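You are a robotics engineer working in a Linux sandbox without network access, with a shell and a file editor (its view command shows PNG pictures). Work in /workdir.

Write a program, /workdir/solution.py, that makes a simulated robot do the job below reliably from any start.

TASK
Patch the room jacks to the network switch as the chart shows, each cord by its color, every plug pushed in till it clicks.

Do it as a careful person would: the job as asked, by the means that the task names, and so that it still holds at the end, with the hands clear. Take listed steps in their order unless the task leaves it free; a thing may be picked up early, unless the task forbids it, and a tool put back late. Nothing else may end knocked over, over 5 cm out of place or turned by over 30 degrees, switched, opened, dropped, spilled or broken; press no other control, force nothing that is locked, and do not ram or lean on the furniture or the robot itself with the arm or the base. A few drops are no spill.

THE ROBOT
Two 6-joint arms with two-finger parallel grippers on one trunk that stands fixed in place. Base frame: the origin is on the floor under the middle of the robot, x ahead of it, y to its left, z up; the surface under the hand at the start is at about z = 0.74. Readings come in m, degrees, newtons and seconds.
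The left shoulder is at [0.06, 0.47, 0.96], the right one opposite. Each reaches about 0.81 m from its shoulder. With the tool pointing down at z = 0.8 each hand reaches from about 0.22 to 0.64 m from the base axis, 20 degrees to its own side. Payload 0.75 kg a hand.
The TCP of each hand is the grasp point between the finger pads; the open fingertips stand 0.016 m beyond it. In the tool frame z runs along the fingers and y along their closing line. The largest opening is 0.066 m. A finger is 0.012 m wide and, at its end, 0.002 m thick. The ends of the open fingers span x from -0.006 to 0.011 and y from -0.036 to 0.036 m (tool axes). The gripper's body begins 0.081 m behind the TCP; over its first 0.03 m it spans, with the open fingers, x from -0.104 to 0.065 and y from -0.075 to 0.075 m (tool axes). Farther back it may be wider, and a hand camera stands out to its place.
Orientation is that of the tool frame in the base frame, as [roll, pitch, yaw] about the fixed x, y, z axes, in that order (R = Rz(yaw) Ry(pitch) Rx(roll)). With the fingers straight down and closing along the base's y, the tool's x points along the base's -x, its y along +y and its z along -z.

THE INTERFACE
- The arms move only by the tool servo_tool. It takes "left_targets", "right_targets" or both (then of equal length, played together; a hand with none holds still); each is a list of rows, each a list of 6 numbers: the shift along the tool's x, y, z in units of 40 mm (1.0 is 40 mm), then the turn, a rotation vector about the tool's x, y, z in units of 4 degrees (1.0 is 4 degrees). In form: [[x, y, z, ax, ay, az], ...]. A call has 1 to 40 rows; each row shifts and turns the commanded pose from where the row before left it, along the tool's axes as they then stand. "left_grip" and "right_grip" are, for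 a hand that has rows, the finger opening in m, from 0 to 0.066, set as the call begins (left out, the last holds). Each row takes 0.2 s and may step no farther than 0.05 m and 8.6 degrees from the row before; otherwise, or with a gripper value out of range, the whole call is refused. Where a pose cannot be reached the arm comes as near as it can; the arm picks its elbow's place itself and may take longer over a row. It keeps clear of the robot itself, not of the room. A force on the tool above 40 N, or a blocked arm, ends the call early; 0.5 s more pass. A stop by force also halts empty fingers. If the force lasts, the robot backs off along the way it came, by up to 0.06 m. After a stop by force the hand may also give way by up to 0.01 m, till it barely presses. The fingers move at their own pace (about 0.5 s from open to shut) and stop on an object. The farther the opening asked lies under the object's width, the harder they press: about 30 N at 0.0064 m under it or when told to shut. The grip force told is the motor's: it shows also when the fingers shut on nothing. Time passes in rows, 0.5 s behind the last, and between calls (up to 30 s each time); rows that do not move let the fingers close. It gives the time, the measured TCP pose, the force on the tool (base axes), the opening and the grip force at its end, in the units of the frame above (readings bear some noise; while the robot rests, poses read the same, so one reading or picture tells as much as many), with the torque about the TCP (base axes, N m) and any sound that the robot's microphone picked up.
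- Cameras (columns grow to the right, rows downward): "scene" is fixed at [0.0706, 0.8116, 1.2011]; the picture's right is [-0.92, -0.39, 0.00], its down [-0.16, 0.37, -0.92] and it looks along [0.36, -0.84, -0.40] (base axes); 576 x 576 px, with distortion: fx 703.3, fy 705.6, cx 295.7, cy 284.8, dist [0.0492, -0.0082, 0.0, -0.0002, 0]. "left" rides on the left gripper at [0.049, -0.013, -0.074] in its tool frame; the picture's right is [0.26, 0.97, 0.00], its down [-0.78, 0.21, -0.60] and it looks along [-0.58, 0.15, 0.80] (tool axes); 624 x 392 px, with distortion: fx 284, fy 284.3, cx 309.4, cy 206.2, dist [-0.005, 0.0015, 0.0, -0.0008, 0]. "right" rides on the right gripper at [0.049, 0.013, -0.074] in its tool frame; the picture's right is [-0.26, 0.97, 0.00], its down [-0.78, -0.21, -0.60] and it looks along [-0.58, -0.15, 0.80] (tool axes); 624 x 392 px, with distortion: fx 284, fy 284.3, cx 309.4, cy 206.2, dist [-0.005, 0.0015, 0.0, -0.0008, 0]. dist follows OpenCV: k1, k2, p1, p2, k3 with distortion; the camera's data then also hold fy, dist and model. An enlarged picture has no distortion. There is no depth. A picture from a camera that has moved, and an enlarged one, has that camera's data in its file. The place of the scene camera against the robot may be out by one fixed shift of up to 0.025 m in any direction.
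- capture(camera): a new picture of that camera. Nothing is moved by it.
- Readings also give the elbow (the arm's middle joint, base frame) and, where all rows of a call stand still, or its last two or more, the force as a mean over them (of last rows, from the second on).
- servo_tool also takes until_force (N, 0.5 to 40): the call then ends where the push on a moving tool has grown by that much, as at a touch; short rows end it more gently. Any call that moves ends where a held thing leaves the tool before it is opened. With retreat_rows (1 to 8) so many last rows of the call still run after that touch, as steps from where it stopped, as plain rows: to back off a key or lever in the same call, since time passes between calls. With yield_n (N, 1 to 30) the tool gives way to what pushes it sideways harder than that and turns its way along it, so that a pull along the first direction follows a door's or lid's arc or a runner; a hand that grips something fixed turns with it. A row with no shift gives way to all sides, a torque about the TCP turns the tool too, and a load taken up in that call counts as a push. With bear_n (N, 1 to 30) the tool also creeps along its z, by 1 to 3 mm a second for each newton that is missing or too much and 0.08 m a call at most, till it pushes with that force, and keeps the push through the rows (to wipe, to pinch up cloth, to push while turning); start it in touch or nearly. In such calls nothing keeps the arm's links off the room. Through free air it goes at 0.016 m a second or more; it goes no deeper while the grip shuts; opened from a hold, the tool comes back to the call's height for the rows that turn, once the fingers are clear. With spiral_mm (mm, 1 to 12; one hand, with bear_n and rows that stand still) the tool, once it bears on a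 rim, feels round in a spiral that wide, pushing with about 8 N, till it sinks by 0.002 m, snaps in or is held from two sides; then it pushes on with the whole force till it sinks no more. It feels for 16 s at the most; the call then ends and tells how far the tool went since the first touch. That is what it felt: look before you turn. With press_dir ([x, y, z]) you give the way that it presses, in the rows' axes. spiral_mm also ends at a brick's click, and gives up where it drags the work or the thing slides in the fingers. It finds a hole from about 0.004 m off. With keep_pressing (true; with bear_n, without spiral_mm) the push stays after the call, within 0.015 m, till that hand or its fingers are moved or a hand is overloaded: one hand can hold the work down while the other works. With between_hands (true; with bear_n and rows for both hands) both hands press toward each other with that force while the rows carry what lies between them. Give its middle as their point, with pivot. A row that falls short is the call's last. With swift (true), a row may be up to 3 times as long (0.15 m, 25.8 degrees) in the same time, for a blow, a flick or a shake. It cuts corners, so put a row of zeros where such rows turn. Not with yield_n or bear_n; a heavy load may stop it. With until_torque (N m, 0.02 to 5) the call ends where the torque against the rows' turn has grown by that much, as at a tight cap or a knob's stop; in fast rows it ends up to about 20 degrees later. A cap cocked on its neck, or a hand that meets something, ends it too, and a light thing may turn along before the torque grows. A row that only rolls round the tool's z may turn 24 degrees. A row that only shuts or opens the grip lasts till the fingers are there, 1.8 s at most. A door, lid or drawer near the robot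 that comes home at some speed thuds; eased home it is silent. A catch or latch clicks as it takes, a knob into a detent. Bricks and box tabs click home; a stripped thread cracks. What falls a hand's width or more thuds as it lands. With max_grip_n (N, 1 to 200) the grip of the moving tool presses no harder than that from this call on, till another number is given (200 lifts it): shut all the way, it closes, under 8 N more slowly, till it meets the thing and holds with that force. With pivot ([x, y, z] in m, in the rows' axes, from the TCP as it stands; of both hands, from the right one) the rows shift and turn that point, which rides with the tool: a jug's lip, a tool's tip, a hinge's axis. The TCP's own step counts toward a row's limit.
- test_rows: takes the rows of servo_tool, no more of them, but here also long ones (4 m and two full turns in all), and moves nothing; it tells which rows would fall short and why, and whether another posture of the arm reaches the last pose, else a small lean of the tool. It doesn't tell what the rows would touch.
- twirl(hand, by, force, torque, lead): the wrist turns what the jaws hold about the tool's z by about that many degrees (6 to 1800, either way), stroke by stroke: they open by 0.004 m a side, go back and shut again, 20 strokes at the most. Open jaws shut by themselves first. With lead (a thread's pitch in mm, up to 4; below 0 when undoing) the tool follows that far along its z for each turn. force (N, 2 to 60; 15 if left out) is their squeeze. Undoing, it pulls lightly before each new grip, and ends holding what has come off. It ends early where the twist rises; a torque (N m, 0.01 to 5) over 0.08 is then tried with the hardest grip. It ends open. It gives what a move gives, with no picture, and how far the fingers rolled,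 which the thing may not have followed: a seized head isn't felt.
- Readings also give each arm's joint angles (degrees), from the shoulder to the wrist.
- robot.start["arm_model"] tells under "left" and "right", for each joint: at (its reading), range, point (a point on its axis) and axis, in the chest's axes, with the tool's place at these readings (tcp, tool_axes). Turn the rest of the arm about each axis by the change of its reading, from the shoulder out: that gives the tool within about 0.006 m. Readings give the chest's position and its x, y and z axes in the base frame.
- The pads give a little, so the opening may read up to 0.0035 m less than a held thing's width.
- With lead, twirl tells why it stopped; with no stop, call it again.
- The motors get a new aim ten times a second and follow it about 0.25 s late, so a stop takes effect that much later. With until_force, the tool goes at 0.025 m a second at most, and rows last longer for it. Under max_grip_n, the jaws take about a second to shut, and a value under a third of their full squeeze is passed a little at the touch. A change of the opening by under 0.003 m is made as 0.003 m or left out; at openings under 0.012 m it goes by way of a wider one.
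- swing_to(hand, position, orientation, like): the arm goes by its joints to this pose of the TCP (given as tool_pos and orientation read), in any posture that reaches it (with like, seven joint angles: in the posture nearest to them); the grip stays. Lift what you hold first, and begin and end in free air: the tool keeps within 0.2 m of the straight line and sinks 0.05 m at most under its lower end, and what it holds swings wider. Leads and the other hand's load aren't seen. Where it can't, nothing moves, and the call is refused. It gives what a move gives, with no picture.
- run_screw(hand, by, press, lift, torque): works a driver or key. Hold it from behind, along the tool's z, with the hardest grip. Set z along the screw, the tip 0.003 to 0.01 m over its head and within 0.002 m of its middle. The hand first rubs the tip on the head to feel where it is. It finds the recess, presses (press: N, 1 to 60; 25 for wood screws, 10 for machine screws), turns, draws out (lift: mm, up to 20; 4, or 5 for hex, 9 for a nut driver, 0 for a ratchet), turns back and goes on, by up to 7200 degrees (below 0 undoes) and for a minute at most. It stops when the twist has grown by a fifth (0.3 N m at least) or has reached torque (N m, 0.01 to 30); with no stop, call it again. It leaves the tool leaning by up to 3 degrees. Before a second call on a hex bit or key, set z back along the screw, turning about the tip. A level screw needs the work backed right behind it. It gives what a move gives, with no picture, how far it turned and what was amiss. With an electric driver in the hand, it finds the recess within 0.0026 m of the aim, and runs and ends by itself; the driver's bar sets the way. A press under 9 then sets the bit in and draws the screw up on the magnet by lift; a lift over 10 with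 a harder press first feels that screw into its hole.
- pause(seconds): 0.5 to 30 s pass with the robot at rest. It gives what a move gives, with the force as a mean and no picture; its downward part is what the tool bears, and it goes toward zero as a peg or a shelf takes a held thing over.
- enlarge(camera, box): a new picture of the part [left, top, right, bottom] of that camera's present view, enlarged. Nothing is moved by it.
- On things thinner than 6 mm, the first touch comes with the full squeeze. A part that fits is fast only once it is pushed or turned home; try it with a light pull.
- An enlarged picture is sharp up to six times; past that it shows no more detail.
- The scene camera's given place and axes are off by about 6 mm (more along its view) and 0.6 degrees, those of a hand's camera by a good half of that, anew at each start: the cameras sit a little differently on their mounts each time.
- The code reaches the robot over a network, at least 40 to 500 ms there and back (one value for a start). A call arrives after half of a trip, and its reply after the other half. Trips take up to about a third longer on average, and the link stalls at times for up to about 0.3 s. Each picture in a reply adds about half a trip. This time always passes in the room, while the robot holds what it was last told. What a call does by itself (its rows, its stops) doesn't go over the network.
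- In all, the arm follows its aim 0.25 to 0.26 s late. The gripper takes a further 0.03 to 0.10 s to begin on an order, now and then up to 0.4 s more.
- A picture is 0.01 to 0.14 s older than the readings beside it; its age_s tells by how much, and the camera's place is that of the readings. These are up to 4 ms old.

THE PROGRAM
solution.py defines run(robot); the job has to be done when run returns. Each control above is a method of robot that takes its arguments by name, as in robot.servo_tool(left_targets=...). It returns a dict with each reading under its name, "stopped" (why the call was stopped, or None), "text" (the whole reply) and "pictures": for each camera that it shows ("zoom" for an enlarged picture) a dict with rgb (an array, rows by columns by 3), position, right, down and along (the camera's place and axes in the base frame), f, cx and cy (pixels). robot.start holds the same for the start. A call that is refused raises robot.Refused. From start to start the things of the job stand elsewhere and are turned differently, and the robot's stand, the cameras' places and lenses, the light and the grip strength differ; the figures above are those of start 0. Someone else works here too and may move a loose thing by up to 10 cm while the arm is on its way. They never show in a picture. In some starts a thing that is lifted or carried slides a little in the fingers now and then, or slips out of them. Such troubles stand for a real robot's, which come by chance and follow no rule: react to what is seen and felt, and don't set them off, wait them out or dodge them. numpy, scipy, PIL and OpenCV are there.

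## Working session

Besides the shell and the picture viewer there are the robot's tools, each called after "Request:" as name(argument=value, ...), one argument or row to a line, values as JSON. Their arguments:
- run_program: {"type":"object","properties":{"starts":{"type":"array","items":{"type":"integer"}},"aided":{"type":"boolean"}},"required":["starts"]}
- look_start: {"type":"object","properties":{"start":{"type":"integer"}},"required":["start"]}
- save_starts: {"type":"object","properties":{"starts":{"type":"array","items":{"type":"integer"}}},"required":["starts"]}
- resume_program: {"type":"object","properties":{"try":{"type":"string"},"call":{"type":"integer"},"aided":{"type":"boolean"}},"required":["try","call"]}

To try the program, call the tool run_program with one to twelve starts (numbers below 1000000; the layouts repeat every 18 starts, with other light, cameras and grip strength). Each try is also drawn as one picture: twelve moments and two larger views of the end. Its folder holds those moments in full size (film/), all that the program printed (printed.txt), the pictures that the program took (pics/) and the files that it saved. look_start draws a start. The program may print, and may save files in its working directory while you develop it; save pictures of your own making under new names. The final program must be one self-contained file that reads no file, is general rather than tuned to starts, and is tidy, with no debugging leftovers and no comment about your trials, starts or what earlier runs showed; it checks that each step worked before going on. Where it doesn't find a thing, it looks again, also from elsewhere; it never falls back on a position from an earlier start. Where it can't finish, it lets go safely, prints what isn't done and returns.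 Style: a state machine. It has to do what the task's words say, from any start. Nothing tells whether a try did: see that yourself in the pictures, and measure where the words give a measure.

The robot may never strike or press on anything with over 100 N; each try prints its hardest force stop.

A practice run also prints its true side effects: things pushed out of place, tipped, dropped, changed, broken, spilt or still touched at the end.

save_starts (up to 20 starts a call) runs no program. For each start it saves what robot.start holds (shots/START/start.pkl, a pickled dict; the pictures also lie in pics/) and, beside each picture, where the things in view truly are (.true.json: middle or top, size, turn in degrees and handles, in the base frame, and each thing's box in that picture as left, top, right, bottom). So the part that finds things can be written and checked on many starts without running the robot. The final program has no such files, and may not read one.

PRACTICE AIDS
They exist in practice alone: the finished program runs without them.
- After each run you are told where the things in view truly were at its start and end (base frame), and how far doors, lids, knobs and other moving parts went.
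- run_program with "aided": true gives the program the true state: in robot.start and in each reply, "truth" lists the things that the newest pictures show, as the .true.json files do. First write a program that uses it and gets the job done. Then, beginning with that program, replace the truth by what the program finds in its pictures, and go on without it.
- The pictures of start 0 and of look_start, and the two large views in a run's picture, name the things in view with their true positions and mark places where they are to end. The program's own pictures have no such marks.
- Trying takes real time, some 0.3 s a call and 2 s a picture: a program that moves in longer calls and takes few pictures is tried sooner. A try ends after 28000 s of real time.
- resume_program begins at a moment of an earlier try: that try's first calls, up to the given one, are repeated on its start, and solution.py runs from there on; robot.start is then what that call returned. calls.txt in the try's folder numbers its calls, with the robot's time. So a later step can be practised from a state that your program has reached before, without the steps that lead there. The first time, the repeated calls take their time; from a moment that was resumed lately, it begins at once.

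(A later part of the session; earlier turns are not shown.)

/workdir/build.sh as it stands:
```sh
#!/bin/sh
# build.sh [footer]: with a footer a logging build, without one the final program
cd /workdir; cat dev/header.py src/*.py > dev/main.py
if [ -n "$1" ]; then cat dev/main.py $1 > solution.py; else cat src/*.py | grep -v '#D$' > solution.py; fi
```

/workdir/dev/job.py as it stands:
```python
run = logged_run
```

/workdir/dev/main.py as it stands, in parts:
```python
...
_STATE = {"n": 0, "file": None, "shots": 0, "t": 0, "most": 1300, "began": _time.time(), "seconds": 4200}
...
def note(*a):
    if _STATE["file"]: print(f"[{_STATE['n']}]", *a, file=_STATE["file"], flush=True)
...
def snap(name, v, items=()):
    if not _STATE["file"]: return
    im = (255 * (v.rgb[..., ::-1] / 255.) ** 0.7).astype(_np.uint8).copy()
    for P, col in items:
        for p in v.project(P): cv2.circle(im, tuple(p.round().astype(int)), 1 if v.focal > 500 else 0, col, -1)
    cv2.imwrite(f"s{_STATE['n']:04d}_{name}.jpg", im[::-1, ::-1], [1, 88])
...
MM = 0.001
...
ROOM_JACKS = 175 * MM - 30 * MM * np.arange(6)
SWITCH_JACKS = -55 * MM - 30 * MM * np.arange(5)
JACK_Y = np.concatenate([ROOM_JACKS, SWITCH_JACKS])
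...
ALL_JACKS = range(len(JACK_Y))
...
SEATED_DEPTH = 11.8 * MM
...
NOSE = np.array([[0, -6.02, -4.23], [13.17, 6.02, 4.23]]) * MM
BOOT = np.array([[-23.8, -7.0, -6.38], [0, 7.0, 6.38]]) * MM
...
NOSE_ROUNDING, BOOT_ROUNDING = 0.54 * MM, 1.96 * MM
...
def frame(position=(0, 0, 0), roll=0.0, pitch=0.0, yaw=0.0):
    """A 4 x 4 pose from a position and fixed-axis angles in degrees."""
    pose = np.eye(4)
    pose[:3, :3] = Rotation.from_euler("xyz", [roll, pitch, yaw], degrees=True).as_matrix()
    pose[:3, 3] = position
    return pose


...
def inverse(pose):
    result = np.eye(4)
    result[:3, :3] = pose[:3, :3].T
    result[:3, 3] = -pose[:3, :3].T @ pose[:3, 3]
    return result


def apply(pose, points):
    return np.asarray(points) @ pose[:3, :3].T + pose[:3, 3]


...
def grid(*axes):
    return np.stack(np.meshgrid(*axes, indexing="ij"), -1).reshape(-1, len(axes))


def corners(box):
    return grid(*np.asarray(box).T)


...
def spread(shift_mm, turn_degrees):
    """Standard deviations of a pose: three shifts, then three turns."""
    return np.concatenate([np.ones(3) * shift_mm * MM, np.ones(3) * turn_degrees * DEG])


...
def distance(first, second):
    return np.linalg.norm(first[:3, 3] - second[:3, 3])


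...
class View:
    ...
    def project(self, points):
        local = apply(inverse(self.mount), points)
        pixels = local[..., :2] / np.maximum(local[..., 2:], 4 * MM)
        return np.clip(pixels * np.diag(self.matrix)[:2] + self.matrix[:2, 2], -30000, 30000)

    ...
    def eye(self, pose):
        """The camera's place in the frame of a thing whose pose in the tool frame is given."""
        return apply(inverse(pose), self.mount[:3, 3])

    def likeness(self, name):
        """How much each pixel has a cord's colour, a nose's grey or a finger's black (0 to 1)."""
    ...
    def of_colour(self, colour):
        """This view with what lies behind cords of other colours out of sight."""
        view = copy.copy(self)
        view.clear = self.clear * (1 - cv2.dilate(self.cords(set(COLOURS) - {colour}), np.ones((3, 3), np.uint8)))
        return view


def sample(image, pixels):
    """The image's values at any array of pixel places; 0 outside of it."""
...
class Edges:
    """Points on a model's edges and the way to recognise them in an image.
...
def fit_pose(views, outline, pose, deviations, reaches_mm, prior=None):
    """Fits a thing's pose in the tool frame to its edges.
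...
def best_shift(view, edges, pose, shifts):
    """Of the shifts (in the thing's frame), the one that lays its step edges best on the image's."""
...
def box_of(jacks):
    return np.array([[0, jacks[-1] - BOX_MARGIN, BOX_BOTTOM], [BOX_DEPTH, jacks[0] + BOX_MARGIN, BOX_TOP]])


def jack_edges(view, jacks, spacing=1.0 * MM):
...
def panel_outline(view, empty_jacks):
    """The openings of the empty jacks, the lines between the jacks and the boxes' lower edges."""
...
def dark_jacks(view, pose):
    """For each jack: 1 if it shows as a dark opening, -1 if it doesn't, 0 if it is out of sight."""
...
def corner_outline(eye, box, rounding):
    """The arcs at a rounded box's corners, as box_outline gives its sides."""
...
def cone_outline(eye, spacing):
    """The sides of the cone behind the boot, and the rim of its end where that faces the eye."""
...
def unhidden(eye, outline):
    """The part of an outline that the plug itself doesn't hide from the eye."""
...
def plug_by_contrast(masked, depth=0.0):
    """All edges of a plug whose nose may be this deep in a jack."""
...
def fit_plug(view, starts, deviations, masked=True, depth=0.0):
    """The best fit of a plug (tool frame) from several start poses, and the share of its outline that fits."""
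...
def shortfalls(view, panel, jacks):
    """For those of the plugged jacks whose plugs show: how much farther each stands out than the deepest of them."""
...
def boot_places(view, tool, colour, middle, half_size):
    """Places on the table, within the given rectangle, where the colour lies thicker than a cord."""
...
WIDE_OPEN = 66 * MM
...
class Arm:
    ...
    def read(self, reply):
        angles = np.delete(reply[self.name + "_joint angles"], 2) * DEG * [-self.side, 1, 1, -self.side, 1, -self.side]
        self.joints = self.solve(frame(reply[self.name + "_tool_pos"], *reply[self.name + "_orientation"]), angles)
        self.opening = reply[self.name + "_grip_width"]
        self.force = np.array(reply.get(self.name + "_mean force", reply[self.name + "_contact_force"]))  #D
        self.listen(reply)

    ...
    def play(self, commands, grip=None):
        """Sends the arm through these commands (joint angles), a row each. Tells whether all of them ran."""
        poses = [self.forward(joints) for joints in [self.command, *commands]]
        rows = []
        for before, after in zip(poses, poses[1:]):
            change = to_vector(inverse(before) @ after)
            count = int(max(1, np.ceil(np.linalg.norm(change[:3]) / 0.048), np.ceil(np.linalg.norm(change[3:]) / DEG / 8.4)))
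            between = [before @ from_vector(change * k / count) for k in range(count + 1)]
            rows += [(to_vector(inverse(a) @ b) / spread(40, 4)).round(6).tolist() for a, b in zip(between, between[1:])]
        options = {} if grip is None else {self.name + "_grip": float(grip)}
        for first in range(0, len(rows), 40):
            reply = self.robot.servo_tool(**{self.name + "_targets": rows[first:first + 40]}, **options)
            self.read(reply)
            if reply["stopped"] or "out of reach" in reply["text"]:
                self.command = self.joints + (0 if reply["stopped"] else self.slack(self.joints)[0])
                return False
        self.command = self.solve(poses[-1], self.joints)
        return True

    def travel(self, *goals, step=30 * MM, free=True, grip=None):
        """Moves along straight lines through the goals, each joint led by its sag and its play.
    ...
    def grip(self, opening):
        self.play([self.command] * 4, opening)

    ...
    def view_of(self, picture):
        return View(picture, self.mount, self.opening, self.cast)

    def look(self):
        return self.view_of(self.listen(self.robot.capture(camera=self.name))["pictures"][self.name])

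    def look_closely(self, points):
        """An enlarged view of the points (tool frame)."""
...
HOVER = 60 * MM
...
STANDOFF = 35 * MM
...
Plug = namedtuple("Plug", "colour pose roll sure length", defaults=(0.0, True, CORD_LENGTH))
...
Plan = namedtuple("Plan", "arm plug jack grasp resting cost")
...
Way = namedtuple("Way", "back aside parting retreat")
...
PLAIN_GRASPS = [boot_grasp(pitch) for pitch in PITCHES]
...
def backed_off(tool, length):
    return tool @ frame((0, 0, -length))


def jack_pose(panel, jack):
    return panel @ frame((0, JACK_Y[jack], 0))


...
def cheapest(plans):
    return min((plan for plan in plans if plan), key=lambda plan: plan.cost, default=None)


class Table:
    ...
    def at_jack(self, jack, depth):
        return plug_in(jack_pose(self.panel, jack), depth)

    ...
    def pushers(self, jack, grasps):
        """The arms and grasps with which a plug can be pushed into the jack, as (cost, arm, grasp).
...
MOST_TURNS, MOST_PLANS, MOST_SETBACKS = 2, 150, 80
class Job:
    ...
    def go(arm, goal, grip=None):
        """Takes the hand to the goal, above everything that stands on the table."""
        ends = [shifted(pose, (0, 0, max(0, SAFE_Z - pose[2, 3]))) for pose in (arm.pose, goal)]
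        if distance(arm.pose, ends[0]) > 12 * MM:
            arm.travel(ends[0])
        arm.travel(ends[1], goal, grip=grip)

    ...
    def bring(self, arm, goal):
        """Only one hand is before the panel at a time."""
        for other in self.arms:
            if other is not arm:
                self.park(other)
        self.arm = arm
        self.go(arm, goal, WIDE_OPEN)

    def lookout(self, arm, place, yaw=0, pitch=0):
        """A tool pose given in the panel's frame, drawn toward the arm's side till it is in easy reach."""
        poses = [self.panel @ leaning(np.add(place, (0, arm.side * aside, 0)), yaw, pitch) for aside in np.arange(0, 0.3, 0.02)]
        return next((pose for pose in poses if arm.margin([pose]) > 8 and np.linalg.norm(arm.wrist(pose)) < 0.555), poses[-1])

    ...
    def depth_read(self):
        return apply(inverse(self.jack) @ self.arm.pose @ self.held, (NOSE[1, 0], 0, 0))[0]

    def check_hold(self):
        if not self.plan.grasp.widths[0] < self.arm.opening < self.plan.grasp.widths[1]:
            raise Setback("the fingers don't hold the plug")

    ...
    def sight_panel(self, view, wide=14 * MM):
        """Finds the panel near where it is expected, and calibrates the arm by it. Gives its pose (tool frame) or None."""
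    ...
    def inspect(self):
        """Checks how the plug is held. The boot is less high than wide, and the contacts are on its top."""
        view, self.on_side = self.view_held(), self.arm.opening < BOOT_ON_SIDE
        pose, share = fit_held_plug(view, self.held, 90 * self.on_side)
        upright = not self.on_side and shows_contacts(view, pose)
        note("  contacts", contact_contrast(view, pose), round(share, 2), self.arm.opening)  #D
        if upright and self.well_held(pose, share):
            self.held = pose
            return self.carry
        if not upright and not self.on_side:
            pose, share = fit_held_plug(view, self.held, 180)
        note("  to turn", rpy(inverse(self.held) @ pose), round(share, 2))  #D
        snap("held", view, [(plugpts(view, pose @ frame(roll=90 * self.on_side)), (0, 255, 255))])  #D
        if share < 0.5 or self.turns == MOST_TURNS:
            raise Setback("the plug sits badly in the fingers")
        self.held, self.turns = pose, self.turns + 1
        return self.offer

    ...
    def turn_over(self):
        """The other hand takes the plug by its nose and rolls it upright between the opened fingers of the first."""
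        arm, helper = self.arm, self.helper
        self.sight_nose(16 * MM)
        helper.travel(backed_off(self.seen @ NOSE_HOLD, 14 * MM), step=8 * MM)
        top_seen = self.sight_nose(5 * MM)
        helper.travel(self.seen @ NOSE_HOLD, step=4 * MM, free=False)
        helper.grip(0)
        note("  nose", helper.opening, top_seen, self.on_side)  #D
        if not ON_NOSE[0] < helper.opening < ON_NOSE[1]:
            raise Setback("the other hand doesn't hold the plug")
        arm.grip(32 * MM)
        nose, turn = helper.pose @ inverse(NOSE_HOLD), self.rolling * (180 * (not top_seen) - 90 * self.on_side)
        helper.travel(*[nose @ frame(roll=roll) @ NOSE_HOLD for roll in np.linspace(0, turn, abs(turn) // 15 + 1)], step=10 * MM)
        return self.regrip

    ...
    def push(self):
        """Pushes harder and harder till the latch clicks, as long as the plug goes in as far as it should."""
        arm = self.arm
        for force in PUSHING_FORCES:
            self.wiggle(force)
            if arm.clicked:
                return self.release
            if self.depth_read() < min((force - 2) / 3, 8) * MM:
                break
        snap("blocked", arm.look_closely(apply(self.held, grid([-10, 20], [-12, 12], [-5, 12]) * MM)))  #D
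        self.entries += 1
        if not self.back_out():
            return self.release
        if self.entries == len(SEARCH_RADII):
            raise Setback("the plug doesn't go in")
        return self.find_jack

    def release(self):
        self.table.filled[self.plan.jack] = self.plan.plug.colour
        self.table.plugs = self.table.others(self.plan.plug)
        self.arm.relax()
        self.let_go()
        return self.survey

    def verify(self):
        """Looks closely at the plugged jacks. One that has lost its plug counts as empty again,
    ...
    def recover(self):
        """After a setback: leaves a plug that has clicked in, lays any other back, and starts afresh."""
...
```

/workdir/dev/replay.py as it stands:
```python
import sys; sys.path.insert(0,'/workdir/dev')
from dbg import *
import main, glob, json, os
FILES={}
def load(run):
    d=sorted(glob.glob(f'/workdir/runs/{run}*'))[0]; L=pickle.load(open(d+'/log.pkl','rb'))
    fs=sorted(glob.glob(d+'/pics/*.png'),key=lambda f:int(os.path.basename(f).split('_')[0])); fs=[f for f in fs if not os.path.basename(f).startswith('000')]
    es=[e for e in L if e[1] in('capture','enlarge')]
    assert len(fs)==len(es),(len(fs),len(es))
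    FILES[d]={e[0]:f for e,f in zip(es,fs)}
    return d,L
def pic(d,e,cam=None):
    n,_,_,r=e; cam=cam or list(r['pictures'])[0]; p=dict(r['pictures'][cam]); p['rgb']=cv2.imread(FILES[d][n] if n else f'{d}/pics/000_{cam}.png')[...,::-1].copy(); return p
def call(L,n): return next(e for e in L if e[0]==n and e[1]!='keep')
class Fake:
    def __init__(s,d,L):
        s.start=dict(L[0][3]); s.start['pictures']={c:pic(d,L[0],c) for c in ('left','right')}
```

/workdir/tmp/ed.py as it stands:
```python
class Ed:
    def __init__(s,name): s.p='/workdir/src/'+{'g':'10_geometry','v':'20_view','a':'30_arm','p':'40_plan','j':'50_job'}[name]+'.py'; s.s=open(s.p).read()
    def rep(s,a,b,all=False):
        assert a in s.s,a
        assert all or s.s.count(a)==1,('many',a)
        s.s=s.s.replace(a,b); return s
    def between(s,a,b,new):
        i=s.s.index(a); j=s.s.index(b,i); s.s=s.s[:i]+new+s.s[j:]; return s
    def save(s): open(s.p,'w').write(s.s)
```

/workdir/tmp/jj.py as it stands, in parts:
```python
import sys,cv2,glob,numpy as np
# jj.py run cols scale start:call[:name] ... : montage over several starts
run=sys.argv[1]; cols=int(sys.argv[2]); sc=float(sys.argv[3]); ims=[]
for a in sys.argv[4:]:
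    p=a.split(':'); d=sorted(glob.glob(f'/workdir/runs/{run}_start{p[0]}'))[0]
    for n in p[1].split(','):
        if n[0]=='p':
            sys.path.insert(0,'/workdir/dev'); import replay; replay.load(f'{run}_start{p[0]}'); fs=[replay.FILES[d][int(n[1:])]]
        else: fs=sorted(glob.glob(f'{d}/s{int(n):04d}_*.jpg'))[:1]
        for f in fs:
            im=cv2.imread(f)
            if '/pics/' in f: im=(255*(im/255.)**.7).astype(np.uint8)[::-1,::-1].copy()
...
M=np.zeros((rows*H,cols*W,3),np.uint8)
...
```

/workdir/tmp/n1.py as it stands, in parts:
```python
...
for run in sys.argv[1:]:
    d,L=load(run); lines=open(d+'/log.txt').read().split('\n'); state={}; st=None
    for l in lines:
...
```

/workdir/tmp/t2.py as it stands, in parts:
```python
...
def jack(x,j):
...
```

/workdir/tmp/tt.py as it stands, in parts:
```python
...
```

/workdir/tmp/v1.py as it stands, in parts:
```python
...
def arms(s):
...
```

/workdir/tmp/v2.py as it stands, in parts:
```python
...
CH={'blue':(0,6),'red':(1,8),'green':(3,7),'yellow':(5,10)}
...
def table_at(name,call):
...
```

```bash
cd /workdir && python3 tmp/jj.py 035 3 0.72 59:p1208,p1219,p1210 63:p532,p547 65:p450 72:p514,p518 71:p662
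```

```text
(no output)
```

View /workdir/tmp/m.png

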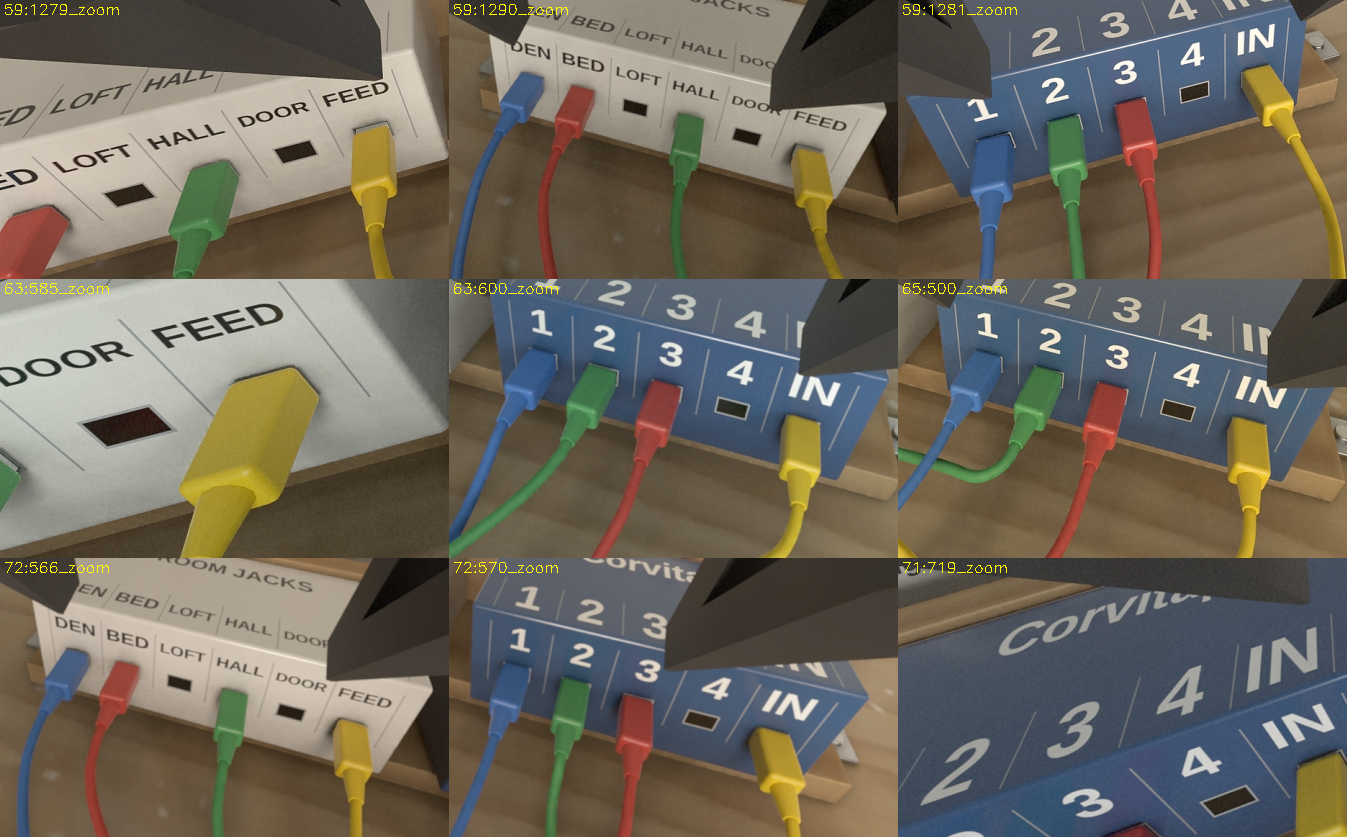

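```bash
cd /workdir/tmp && cat > e4.py <<'EOF'
from ed import Ed
v=Ed('v')
v.between("def shortfalls(","def boot_places(",'''def bare_nose(view, panel, jack, colour):
    """The length of nose that shows between a plug's boot and its jack; None if the plug isn't in sight there."""
    step, own = 0.25 * MM, view.of_colour(colour)
    pixels = view.project(apply(panel, grid(np.arange(-16 * MM, 0, step), JACK_Y[jack] + np.array([-3, 0, 3]) * MM, [NOSE[1, 2]])))
    coloured = np.median(sample(view.likeness(colour), pixels).reshape(-1, 3), axis=1)
    if sample(own.clear, pixels).mean() < 0.9 or coloured[:12].mean() < 0.6:
        return None
    return step * np.argmax(coloured[::-1] > 0.5)


''')
v.rep("def fit_plug(view, starts, deviations, masked=True, depth=0.0):","def fit_plug(view, starts, deviations, masked=True):").rep("plug_by_contrast(masked, depth), start","plug_by_contrast(masked), start")
v.rep('''def plug_by_contrast(masked, depth=0.0):
    """All edges of a plug whose nose may be this deep in a jack."""
''','''def plug_by_contrast(masked):
''').rep('''        parts = [boot, unhidden(eye, cone_outline(eye, 1.0 * MM)), unhidden(eye, corner_outline(eye, BOOT, BOOT_ROUNDING))]
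        edges = [Edges(*part, view.tone, "any", 0.1, masked) for part in parts + [nose] * (depth < 1.5 * MM)]
''','''        parts = [boot, unhidden(eye, cone_outline(eye, 1.0 * MM)), unhidden(eye, corner_outline(eye, BOOT, BOOT_ROUNDING)), nose]
        edges = [Edges(*part, view.tone, "any", 0.1, masked) for part in parts]
''').rep(" and eye[2] > BOOT[1, 2] and depth < 1.5 * MM:"," and eye[2] > BOOT[1, 2]:")
v.save()
EOF
python3 e4.py; cd ..; ./build.sh dev/job.py; cat > tmp/n2.py <<'EOF'
import sys; sys.path.insert(0,'/workdir/tmp')
from v2 import *
import replay
for name in sys.argv[1:]:
    d,L=replay.load(name); t,_=table_at(name,5000)
    calls=sorted({int(l[1:l.index(']')]) for l in open(d+'/log.txt') if '  seated' in l})
    filled={j:c for c,js in CH.items() for j in js}; empty=[j for j in ALL_JACKS if j not in filled]; out=[]
    for n in calls:
        e=replay.call(L,n); arm=t.arms[e[2]['camera']=='right']
        arm.read([r for m,k,_,r in L if k=='servo_tool' and m<n][-1]); v=arm.view_of(replay.pic(d,e))
        pose=inverse(arm.pose)@t.panel; steps=np.arange(-14*MM,14.1*MM,.75*MM)
        pose=best_shift(v,jack_edges(v,empty,2*MM),pose,grid([-8*MM,0,8*MM],steps,steps))
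        pose,share,count=fit_pose([v],lambda v,_:panel_outline(v,empty),pose,spread(15,3),(2,1.2,.6,.3))
        r={j:bare_nose(v,pose,j,c) for j,c in sorted(filled.items())}
        out.append(f"{n}{arm.name[0]}({share:.1f},{count}) "+' '.join(f'{j}:{x*1000:.1f}' for j,x in r.items() if x is not None))
    print(name[-2:],' | '.join(out))
EOF
python3 tmp/n2.py 035_start{59,63,65,68,71,72,75,76}
```

```text
59 1208r(0.8,176) 1:0.0 3:0.0 5:2.0 | 1210r(0.9,151) 6:0.0 7:0.0 8:0.0 10:0.0 | 1212r(0.8,191) 1:0.0 3:0.0 5:2.0 | 1214r(0.9,139) 6:0.0 7:0.0 8:0.0 10:0.0 | 1216r(0.8,187) 1:0.0 3:0.0 5:2.0 | 1219l(0.9,214) 0:0.0 1:0.0 3:0.0 5:2.0
63 532r(0.7,68) 5:0.0 | 534r(0.8,122) 6:0.0 7:0.0 8:0.0 10:0.0 | 536r(0.7,64) 5:0.0 | 538r(0.9,143) 6:0.0 7:0.0 8:0.0 10:0.0 | 540r(0.6,57) 5:0.0 | 542r(0.7,122) 6:0.0 7:0.0 8:0.0 10:0.0 | 545l(1.0,225) 0:0.0 1:0.0 3:0.0 5:0.0 | 547l(0.8,138) 6:0.0 7:0.0 8:0.0 10:0.0 | 549l(0.8,130) 6:0.0 7:0.0 8:0.0 10:0.0
65 448l(1.0,222) 0:0.0 1:0.0 3:0.0 5:0.0 | 450l(0.9,151) 6:0.0 7:0.0 8:0.0 10:0.0 | 452l(0.9,151) 6:0.0 7:0.0 8:0.0 10:0.0 | 454l(0.9,153) 6:0.0 7:0.0 8:0.0 10:0.0 | 457r(0.7,109) 6:0.0 7:0.0 8:0.0 10:0.0 | 459r(0.7,110) 6:0.0 7:0.0 8:0.0 10:0.0 | 461r(0.7,108) 6:0.0 7:0.0 8:0.0 10:0.0
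68 575l(1.0,221) 0:0.0 1:0.0 3:0.0 5:0.0 | 577l(0.8,131) 6:0.0 7:0.0 8:0.0 10:0.0
71 653l(0.9,219) 0:0.0 1:0.0 3:0.0 5:0.0 | 655l(0.8,135) 6:0.0 7:0.0 8:0.0 10:0.0 | 657l(0.8,123) 6:0.0 7:0.0 8:0.0 10:0.0 | 659l(0.8,136) 6:0.0 7:0.0 8:0.0 10:0.0 | 662r(0.1,15)  | 664r(0.1,10)  | 666r(0.1,19) 
72 501r(0.8,44) 5:0.0 | 503r(0.9,150) 6:0.0 7:0.0 8:0.0 10:0.0 | 505r(0.5,42) 5:0.0 | 507r(0.9,147) 6:0.0 7:0.0 8:0.0 10:0.0 | 509r(0.5,43) 5:1.0 | 511r(0.9,151) 6:0.0 7:0.0 8:0.0 10:0.0 | 514l(1.0,224) 0:0.0 1:0.0 3:0.0 5:0.0 | 516l(0.8,124) 6:0.0 7:0.0 8:0.0 10:0.0 | 518l(0.7,107) 6:0.0 7:0.0 8:0.0 10:0.0
75 664l(0.9,220) 0:0.0 1:0.0 3:0.0 5:0.0 | 666l(0.8,130) 6:0.0 7:0.0 8:0.0 10:0.0
76 567r(0.8,133) 3:0.0 5:0.0 | 569r(0.8,136) 6:0.0 7:0.2 8:0.0 10:0.0 | 571r(0.8,144) 3:0.0 5:0.0 | 573r(0.7,139) 3:0.0 5:0.0 | 576l(1.0,225) 0:0.0 1:0.0 3:0.0 5:0.0
```

```bash
cd /workdir/tmp && cat > e5.py <<'EOF'
from ed import Ed
j=Ed('j')
j.between("    def verify(self):","    def recover(self):",'''    def verify(self):
        """Looks closely at the plugged jacks. One that has lost its plug counts as empty again."""
        table, unsure = self.table, set(self.table.filled)
        for aside, row in itertools.product((0, 0.05, -0.05), (ROOM_JACKS, SWITCH_JACKS)):
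            jacks = [jack for jack in unsure if JACK_Y[jack] in row]
            if not jacks:
                continue
            place = (-0.07, JACK_Y[jacks].mean() + aside, 0.12)
            arm = min(self.nearest_first, key=lambda arm: round(distance(self.lookout(arm, place, 0, 22), self.panel @ frame(place)), 2))
            self.bring(arm, self.lookout(arm, place, 0, 22))
            view = arm.look_closely(apply(inverse(arm.pose) @ self.panel, corners(box_of(row) * [0, 1, 0.8] - [[0.03, 0, 0], [0, 0, 0]])))
            panel = self.sight_panel(view)
            snap("verify", view)  #D
            for jack in jacks * (panel is not None):
                bare = bare_nose(view, panel, jack, table.filled[jack])
                note("  seated", jack, bare)  #D
                if bare is None and dark_jacks(view, panel)[jack] > 0:
                    del table.filled[jack]
                    return self.survey
                if bare is not None and bare > 0.9 * MM:
                    self.plan = table.repush(jack, SEATED_DEPTH - bare - 1 * MM)
                    return self.reseat
                unsure -= {jack} if bare is not None else set()
        return self.withdraw

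    def reseat(self):
        """Grips a plug that stands out of its jack, to push it home."""
        plan, table = self.plan, self.table
        arm, tool = plan.arm, inverse(self.panel) @ plan.plug.pose @ inverse(plan.grasp.held)
        self.plans += 1
        if self.plans > MOST_PLANS:
            return self.withdraw
        self.bring(arm, backed_off(self.panel @ tool, HOVER), plan.grasp.opening)
        for above in (24 * MM, 0):
            self.sight_panel(arm.look())
            arm.travel(backed_off(self.panel @ tool, above), step=6 * MM, free=above > 0)
        arm.grip(0)
        self.check_hold()
        del table.filled[plan.jack]
        self.held, self.jack, self.way = plan.grasp.held, jack_pose(self.panel, plan.jack), Way(0, 0, 0, STANDOFF)
        arm.clicked, self.entries = False, 0
        return self.push

''')
j.rep('''    def bring(self, arm, goal):''','''    def bring(self, arm, goal, grip=WIDE_OPEN):''').rep("self.go(arm, goal, WIDE_OPEN)","self.go(arm, goal, grip)")
j.rep('''                unsure -= {jack} if bare is not None else set()
''','''                if bare is not None:
                    unsure.remove(jack)
''')
j.save()
p=Ed('p')
p.rep('''    def vanity(self''','''    def repush(self, jack, depth):
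        """The plan to push home the plug that is so deep in the jack."""
        plug = Plug(self.filled[jack], self.at_jack(jack, depth))
        return cheapest(Plan(arm, plug, jack, grasp, None, cost + grasp.cost) for cost, arm, grasp in self.pushers(jack, PLAIN_GRASPS))

    def vanity(self''')
p.save()
EOF
python3 e5.py; cd ..; cat > dev/force.sh <<'EOF'
#!/bin/sh
cd /workdir; ./build.sh dev/job.py
python3 - <<'P'
s=open('solution.py').read()
def rep(a,b):
    global s
    assert s.count(a)==1,a
    s=s.replace(a,b)
rep("self.rolling * (180 * (not top_seen) - 90 * self.on_side)","self.rolling * (_FORCE[0] or 180 * (not top_seen) - 90 * self.on_side)")
rep("""        if upright and self.well_held""","""        todo = _FORCED.get(len(self.table.filled), []); _FORCE[0] = todo.pop(0) if todo else 0
        if _FORCE[0]:
            note("FORCED", _FORCE[0]); self.held = pose
            return self.offer
        if upright and self.well_held""")
rep("""            if arm.clicked:
                return self.release
""","""            if arm.clicked:
                return self.release
            if _SHORT and self.depth_read() > 6 * MM:
                note("FORCED short"); _SHORT.pop(); self.release()
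                return self.verify
""")
rep("""                    unsure.remove(jack)
        return self.withdraw""","""                    unsure.remove(jack)
        return self.survey""")
s+="\n_SHORT=[1]; _FORCE=[0]; _FORCED={0:[90],1:[180,90],2:[180]}; _STATE['most']=330\n"
open('solution.py','w').write(s)
P
EOF
dev/force.sh; python3 -m pyflakes dev/main.py | head
```

```text
python3.13: No module named pyflakes
```

Request:
run_program(
  starts=[81,83,84,86],
)

```text
start 81: the program ran to its end; ended at 719 s after 330 calls; force stops 1, the hardest at 40 N; side effects: patch green a is still touched; picture: runs/037_start81/film.png
truly, at the start (base frame, m): blue patch cord middle [0.294, -0.042, 0.743]; blue plug middle [0.265, 0.079, 0.746], turned 3.0 degrees; blue plug middle [0.312, 0.081, 0.746], turned 2.0 degrees; red patch cord middle [0.358, 0.32, 0.744]; red plug middle [0.379, 0.199, 0.746], turned -161.0 degrees; red plug middle [0.421, 0.212, 0.746], turned -158.0 degrees; green patch cord middle [0.379, -0.15, 0.743]; green plug middle [0.365, -0.026, 0.746], turned -4.0 degrees; green plug middle [0.413, -0.03, 0.746], turned -4.0 degrees; yellow patch cord middle [0.303, 0.34, 0.744]; yellow plug middle [0.273, 0.217, 0.746], turned 178.0 degrees; yellow plug middle [0.31, 0.221, 0.746], turned 169.0 degrees; beige star tile middle [0.37, -0.285, 0.745], turned -89.0 degrees; black and red corner tile middle [0.46, -0.285, 0.745], turned -88.0 degrees; black border strip middle [0.285, -0.315, 0.747], turned -90.0 degrees; chrome sleeve middle [0.31, 0.53, 0.763], turned -90.0 degrees
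truly, at the end (base frame, m): blue patch cord middle [0.298, 0.124, 0.744]; blue plug middle [0.193, 0.195, 0.734], turned 42.0 degrees; blue plug middle [0.264, 0.25, 0.746], turned 30.0 degrees; red patch cord middle [0.359, 0.32, 0.744]; red plug middle [0.379, 0.199, 0.746], turned -161.0 degrees; red plug middle [0.421, 0.212, 0.746], turned -158.0 degrees; green patch cord middle [0.324, 0.085, 0.802]; green plug middle [0.299, 0.051, 0.879], turned 88.0 degrees; green plug middle [0.453, 0.041, 0.79], turned -92.0 degrees; yellow patch cord middle [0.302, 0.351, 0.744]; yellow plug middle [0.238, 0.244, 0.746], turned 167.0 degrees; yellow plug middle [0.31, 0.221, 0.746], turned 169.0 degrees; beige star tile middle [0.37, -0.285, 0.745], turned -89.0 degrees; black border strip middle [0.285, -0.315, 0.747], turned -90.0 degrees; black and red corner tile middle [0.46, -0.285, 0.745], turned -88.0 degrees; plain red tile middle [0.55, -0.285, 0.745], turned -2.0 degrees
cut off by the development budget

start 83: the program ran to its end; ended at 686 s after 330 calls; force stops 0; side effects: patch yellow b is still touched; picture: runs/037_start83/film.png
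truly, at the start (base frame, m): blue patch cord middle [0.314, -0.035, 0.743]; blue plug middle [0.324, 0.089, 0.746], turned -16.0 degrees; blue plug middle [0.37, 0.076, 0.746], turned -16.0 degrees; red patch cord middle [0.44, 0.35, 0.743]; red plug middle [0.441, 0.228, 0.746], turned -174.0 degrees; red plug middle [0.488, 0.233, 0.746], turned -174.0 degrees; green patch cord middle [0.414, -0.062, 0.743]; green plug middle [0.422, 0.062, 0.746], turned -15.0 degrees; green plug middle [0.469, 0.05, 0.746], turned -15.0 degrees; yellow patch cord middle [0.429, 0.45, 0.743]; yellow plug middle [0.431, 0.326, 0.746], turned -168.0 degrees; yellow plug middle [0.478, 0.336, 0.746], turned -168.0 degrees; beige star tile middle [0.42, -0.235, 0.745], turned -89.0 degrees; black border strip middle [0.335, -0.265, 0.747], turned -90.0 degrees; black and red corner tile middle [0.51, -0.235, 0.745], turned -88.0 degrees; chrome sleeve middle [0.36, 0.58, 0.763], turned -90.0 degrees
truly, at the end (base frame, m): blue patch cord middle [0.314, -0.035, 0.743]; blue plug middle [0.324, 0.089, 0.746], turned -15.0 degrees; blue plug middle [0.37, 0.076, 0.746], turned -17.0 degrees; red patch cord middle [0.438, 0.248, 0.752]; red plug middle [0.469, 0.131, 0.746], turned -166.0 degrees; red plug middle [0.343, 0.175, 0.749], turned 147.0 degrees; green patch cord middle [0.424, 0.182, 0.762]; green plug middle [0.503, 0.259, 0.79], turned -88.0 degrees; green plug middle [0.503, 0.091, 0.79], turned -92.0 degrees; yellow patch cord middle [0.325, 0.24, 0.774]; yellow plug middle [0.428, 0.32, 0.749], turned -76.0 degrees; yellow plug middle [0.36, 0.163, 0.888], turned -180.0 degrees; green tile spacer middle [0.345, -0.431, 0.753], turned -90.0 degrees; green tile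 spacer middle [0.345, -0.378, 0.753], turned -90.0 degrees; plain red tile middle [0.42, -0.32, 0.745], turned -3.0 degrees; black border strip middle [0.335, -0.265, 0.747], turned -90.0 degrees
cut off by the development budget

start 84: the program ran to its end; ended at 695 s after 330 calls; force stops 0; side effects: none; picture: runs/037_start84/film.png
truly, at the start (base frame, m): blue patch cord middle [0.259, -0.094, 0.743]; blue plug middle [0.223, 0.025, 0.746], turned 6.0 degrees; blue plug middle [0.271, 0.03, 0.746], turned 6.0 degrees; red patch cord middle [0.383, 0.366, 0.743]; red plug middle [0.346, 0.249, 0.746], turned 170.0 degrees; red plug middle [0.393, 0.24, 0.746], turned 170.0 degrees; green patch cord middle [0.357, 0.018, 0.743]; green plug middle [0.346, 0.142, 0.746], turned -6.0 degrees; green plug middle [0.393, 0.137, 0.746], turned -6.0 degrees; yellow patch cord middle [0.293, 0.325, 0.743]; yellow plug middle [0.243, 0.21, 0.746], turned 167.0 degrees; yellow plug middle [0.29, 0.2, 0.746], turned 167.0 degrees; beige star tile middle [0.32, -0.235, 0.745], turned -89.0 degrees; chrome sleeve middle [0.26, 0.58, 0.763], turned -90.0 degrees; black and red corner tile middle [0.41, -0.235, 0.745], turned -88.0 degrees; black border strip middle [0.235, -0.265, 0.747], turned -90.0 degrees
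truly, at the end (base frame, m): blue patch cord middle [0.259, -0.094, 0.743]; blue plug middle [0.224, 0.026, 0.746], turned 4.0 degrees; blue plug middle [0.271, 0.03, 0.746], turned 5.0 degrees; red patch cord middle [0.284, 0.351, 0.758]; red plug middle [0.396, 0.345, 0.748], turned -95.0 degrees; red plug middle [0.402, 0.321, 0.79], turned -92.0 degrees; green patch cord middle [0.272, 0.06, 0.755]; green plug middle [0.333, 0.156, 0.746], turned -57.0 degrees; green plug middle [0.403, 0.09, 0.79], turned -90.0 degrees; yellow patch cord middle [0.276, 0.329, 0.743]; yellow plug middle [0.243, 0.215, 0.746], turned 177.0 degrees; yellow plug middle [0.289, 0.199, 0.746], turned 176.0 degrees; green tile spacer middle [0.245, -0.431, 0.753], turned -90.0 degrees; green tile spacer middle [0.245, -0.378, 0.753], turned -90.0 degrees; plain red tile middle [0.32, -0.32, 0.745], turned -3.0 degrees; tile layout board middle [0.415, -0.51, 0.75], turned -90.0 degrees
cut off by the development budget

start 86: the program ran to its end; ended at 656 s after 330 calls; force stops 1, the hardest at 49 N; side effects: none; picture: runs/037_start86/film.png
truly, at the start (base frame, m): blue patch cord middle [0.22, -0.191, 0.743]; blue plug middle [0.204, -0.068, 0.746], turned -4.0 degrees; blue plug middle [0.252, -0.071, 0.746], turned -4.0 degrees; red patch cord middle [0.293, 0.212, 0.744]; red plug middle [0.3, 0.091, 0.747], turned -164.0 degrees; red plug middle [0.346, 0.097, 0.746], turned -164.0 degrees; green patch cord middle [0.331, -0.16, 0.743]; green plug middle [0.341, -0.035, 0.746], turned -16.0 degrees; green plug middle [0.387, -0.048, 0.746], turned -16.0 degrees; yellow patch cord middle [0.26, 0.149, 0.743]; yellow plug middle [0.208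, 0.037, 0.746], turned 170.0 degrees; yellow plug middle [0.255, 0.024, 0.746], turned 167.0 degrees; chrome sleeve middle [0.26, 0.43, 0.763], turned -90.0 degrees; beige star tile middle [0.32, -0.385, 0.745], turned -89.0 degrees; patch chart middle [0.688, 0.096, 0.873], turned -100.0 degrees; black and red corner tile middle [0.41, -0.385, 0.745], turned -88.0 degrees
truly, at the end (base frame, m): blue patch cord middle [0.219, -0.191, 0.743]; blue plug middle [0.204, -0.068, 0.746], turned -4.0 degrees; blue plug middle [0.251, -0.07, 0.746], turned -5.0 degrees; red patch cord middle [0.262, 0.156, 0.752]; red plug middle [0.322, 0.046, 0.747], turned -122.0 degrees; red plug middle [0.403, 0.17, 0.79], turned -90.0 degrees; green patch cord middle [0.36, 0.016, 0.77]; green plug middle [0.403, 0.109, 0.79], turned -88.0 degrees; green plug middle [0.403, -0.06, 0.79], turned -90.0 degrees; yellow patch cord middle [0.257, 0.149, 0.743]; yellow plug middle [0.208, 0.037, 0.746], turned 169.0 degrees; yellow plug middle [0.247, 0.024, 0.746], turned 164.0 degrees; plain red tile middle [0.32, -0.47, 0.745], turned -3.0 degrees; green tile spacer middle [0.245, -0.528, 0.753], turned -90.0 degrees; black border strip middle [0.235, -0.415, 0.747], turned -90.0 degrees; beige star tile middle [0.32, -0.385, 0.745], turned -89.0 degrees
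cut off by the development budget
```

```bash
cd /workdir; cat > tmp/h.sh <<'EOF'
#!/bin/sh
grep -h "FORCED\|  nose\|SETBACK\|!!\|PLAN\|seated\|STATE re[sg]\|to turn" runs/$1_start$2/log.txt | sed 's/  */ /g; s/\[ /[/g; s/ \]/]/g; s/\(\.[0-9][0-9][0-9]\)[0-9]*/\1/g; s/ -43.6 0. 0.//g; s/grasp.*rest//; s/STATE //; s/PLAN //; s/\. / /g' | cut -c1-100 | tr '\n' '|'; echo
EOF
chmod +x tmp/h.sh; for s in 81 83 84 86; do echo "== $s"; tmp/h.sh 037 $s; done
```

```text
== 81
[55] right green [-53.2 -141.8 86.2] jack 7  None 3.5 |[70] FORCED 90|[77] nose 0.010 True False|[79] regrip|[86] to turn [-3.6 -0.2 1.9 -0.4 -0.9 0.2] 0.77|[93] nose 0.010 True True|[95] regrip|[111] FORCED short|[118] seated 7 0.004|[118] reseat|[126] !! ['heard: snap']|[138] left green [-15.8 -107.3 -17.6] jack 3  None -4.9 |[141] left green [-15.8 -107.3 -17.6] jack 3  None -4.2 |[151] SETBACK take the fingers came down on something |[161] right green [-14.8 -106.6 -17.1] jack 3  [-115 0 7.9] -3.8 TAIL60|[165] left green [-14.8 -106.6 -17.1] jack 3  None -3.0 |[176] !! ['stopped in row 8 (left hand): the force on the tool passed its limit at 40 N (the reading|[176] SETBACK take the left arm's move was cut short |[187] right green [-8.8 -106.7 -16.9] jack 3  [-115 0 -41.9] -1.7 CONE|[213] left green [-44.7 -23.7 -12.5] jack 3  None -17.7 ROLL105 |[216] SETBACK peek the plug is not where it was |[223] left green [-26.8 -68.8 -37.1 -0 43.7 23.1] jack 3  [-115 100 73.1] -15.6 ROLL47 TAIL127|[226] right green [-26.8 -68.8 -37.1 -0 43.7 23.1] jack 3  [-100 -140 -26.9] -0.0 ROLL47 TAIL127|[230] left green [-26.8 -68.8 -37.1 -0 43.7 23.1] jack 3  [-115 100 73.1] 0.8 ROLL47 TAIL127|[234] right green [-26.8 -68.8 -37.1 -0 43.7 23.1] jack 3  [-115 100 73.1] 1.3 ROLL47 TAIL127|[246] SETBACK take the fingers came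 down on something |[269] left green [-26.3 -67.4 -37.1 -0 43.7 23.2] jack 3  [-160 180 73.2] 0.8 ROLL47 TAIL123|[298] left green [-83.2 -15.8 -37.5 0 8.2 11.4] jack 3  None -16.8 ROLL99 |[311] FORCED 180|[318] nose 0.010 True True|[321] regrip|[328] FORCED 90|
== 83
[50] right green [-45.8 -111.5 75.6] jack 7  [-160 -40 75.6] 3.2 |[84] left green [-158.7 -35.8 76.5] jack 7  None -5.5 |[98] FORCED 90|[106] nose 0.010 True False|[108] regrip|[115] to turn [-6.5 0.2 1.1 -0.8 4.1 0.2] 0.72|[122] nose 0.010 True True|[124] regrip|[140] FORCED short|[146] seated 7 0.005|[146] reseat|[154] !! ['heard: snap']|[167] left green [-51.2 -163.5 -63.5] jack 3  None 1.3 |[181] FORCED 180|[188] nose 0.010 True False|[191] regrip|[198] FORCED 90|[205] nose 0.010 False False|[207] regrip|[214] to turn [0.8 0.1 1.1 -2.2 1 -0.6] 0.65|[221] nose 0.010 False True|[223] regrip|[240] !! ['heard: snap']|[251] left red [-27.3 46.5 -84.1] jack 1  [-175 0 -84.1] 6.8 |[283] left yellow [-35.9 149.1 -76.7] jack 5  None 2.2 |[297] FORCED 180|[304] nose 0.010 True False|[307] regrip|[314] to turn [0.7 0.3 -0.8 0 -0.7 0.2] 0.86|[321] nose 0.010 False False|[324] regrip|
== 84
[54] left green [-22 -26.3 83.4] jack 7  [-100 0 83.4] 2.8 CONE|[81] left green [-102.3 -1.7 90.5] jack 7  None -7.2 |[95] FORCED 90|[103] nose 0.010 True False|[105] regrip|[112] to turn [-3.5 0.3 -1.4 1.3 6.8 1.3] 0.61|[119] nose 0.010 True True|[121] regrip|[137] FORCED short|[143] seated 7 0.003|[143] reseat|[151] !! ['heard: snap']|[162] left red [-26.5 54 -100.6] jack 1  [-85 20 -75.6] 4.4 CONE|[188] left red [-81.8 17 -74.9] jack 1  None -10.1 |[202] FORCED 180|[209] nose 0.010 True False|[212] regrip|[219] FORCED 90|[226] nose 0.010 False False|[228] regrip|[235] to turn [-4.3 0.1 3.1 -2.5 2.7 -0.] 0.7|[242] nose 0.010 False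 True|[244] regrip|[262] !! ['heard: snap']|[273] left red [-17.4 98.2 -38.7 -0 8.4 -40.4] jack 8  [-115 -100 -40.4] -5.9 TAIL68|[300] left red [-7.3 131 -37.8 0 8.4 -14.9] jack 8  [-85 80 -64.9] -19.5 TAIL136|[315] !! ["left hand out of reach, approached as far as the arm can: row 15 (row 15: the arm would m|[315] SETBACK lay_down the left arm's move was cut short |[328] left red [-38.6 153 -2.1 -0 25.1 4.9] jack 8  None -20.7 ROLL-170 |[330] left red [-12.3 168.7 -31 0 32.3 -2.8] jack 8  [-130 -20 -2.8] -20.5 TAIL49|
== 86
[47] right green [-27 -63.1 73.5] jack 7  None 3.7 |[61] FORCED 90|[68] nose 0.010 True False|[70] regrip|[77] to turn [-1.8 0.2 2.9 3.1 0.8 1.] 0.82|[84] nose 0.010 True True|[86] regrip|[102] FORCED short|[108] seated 7 0.004|[108] reseat|[116] !! ['heard: snap']|[127] left green [-49.9 -30.9 36.3] jack 3  None 0.3 |[142] FORCED 180|[149] nose 0.010 True False|[152] regrip|[159] FORCED 90|[166] nose 0.010 False False|[168] regrip|[175] to turn [-5.7 0.1 2.1 -0.3 3.1 -0.8] 0.74|[182] nose 0.010 False True|[184] regrip|[201] !! ['heard: snap']|[212] left red [-66.8 59 -74.9] jack 1  None 4.0 |[226] FORCED 180|[233] nose 0.010 True False|[236] regrip|[243] to turn [-0.3 0.2 0.4 0.3 -0.1 -0.2] 0.76|[250] nose 0.010 False False|[253] regrip|[271] !! ['heard: snap']|[282] left red [-20.2 98.5 -37.8 0 9.3 -38.8] jack 8  [-115 -60 -63.8] -5.7 TAIL70|[309] left red [-6.9 122 -37.4 -0 8.8 -21.5] jack 8  [-100 -120 -71.5] -19.8 TAIL144|[321] !! ['stopped in row 1 (left hand): the force on the tool passed its limit at 49 N (the reading|
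```

```bash
cd /workdir && python3 tmp/tt.py 037 3 84:162,273,300,328 86:212,282,309 81:138,213
```

```text
(no output)
```

View /workdir/tmp/m.png

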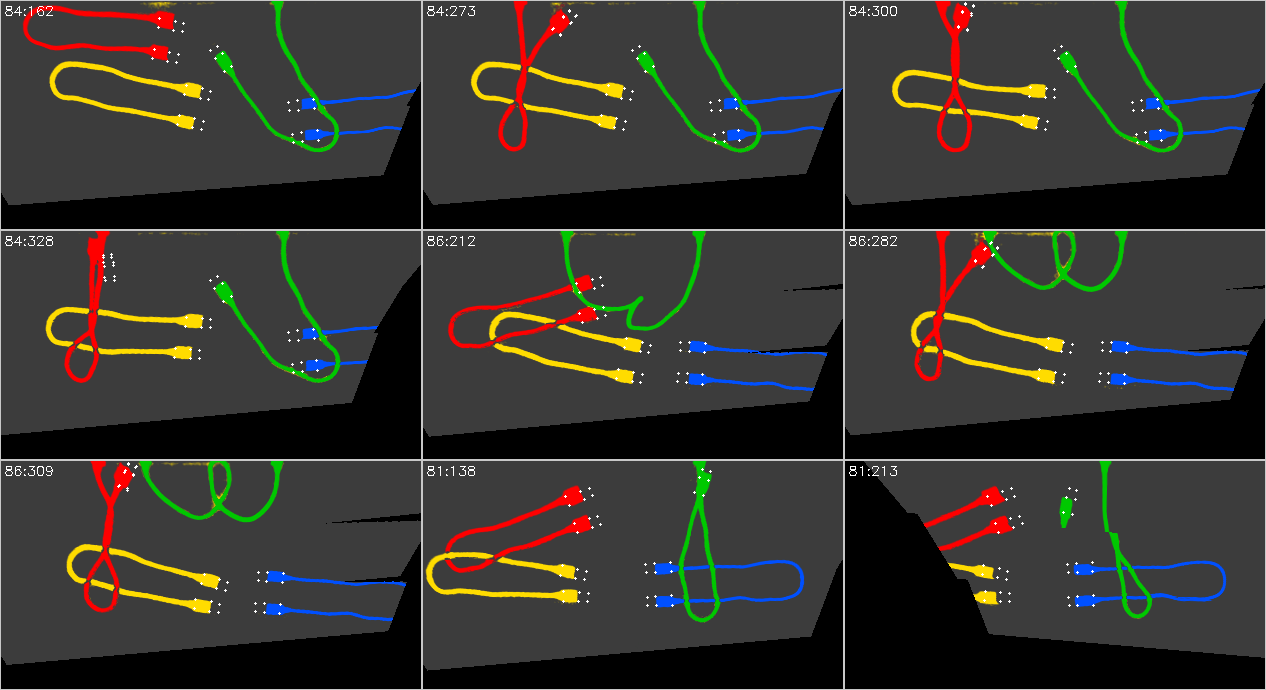

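```bash
cd /workdir && ./build.sh dev/job.py && rm -rf old/src_038 && cp -r src old/src_038 && grep -c FORCED solution.py; df -h /workdir | tail -1
```

```text
0
/dev/vda        252G  9.1G   73G  12% /
```

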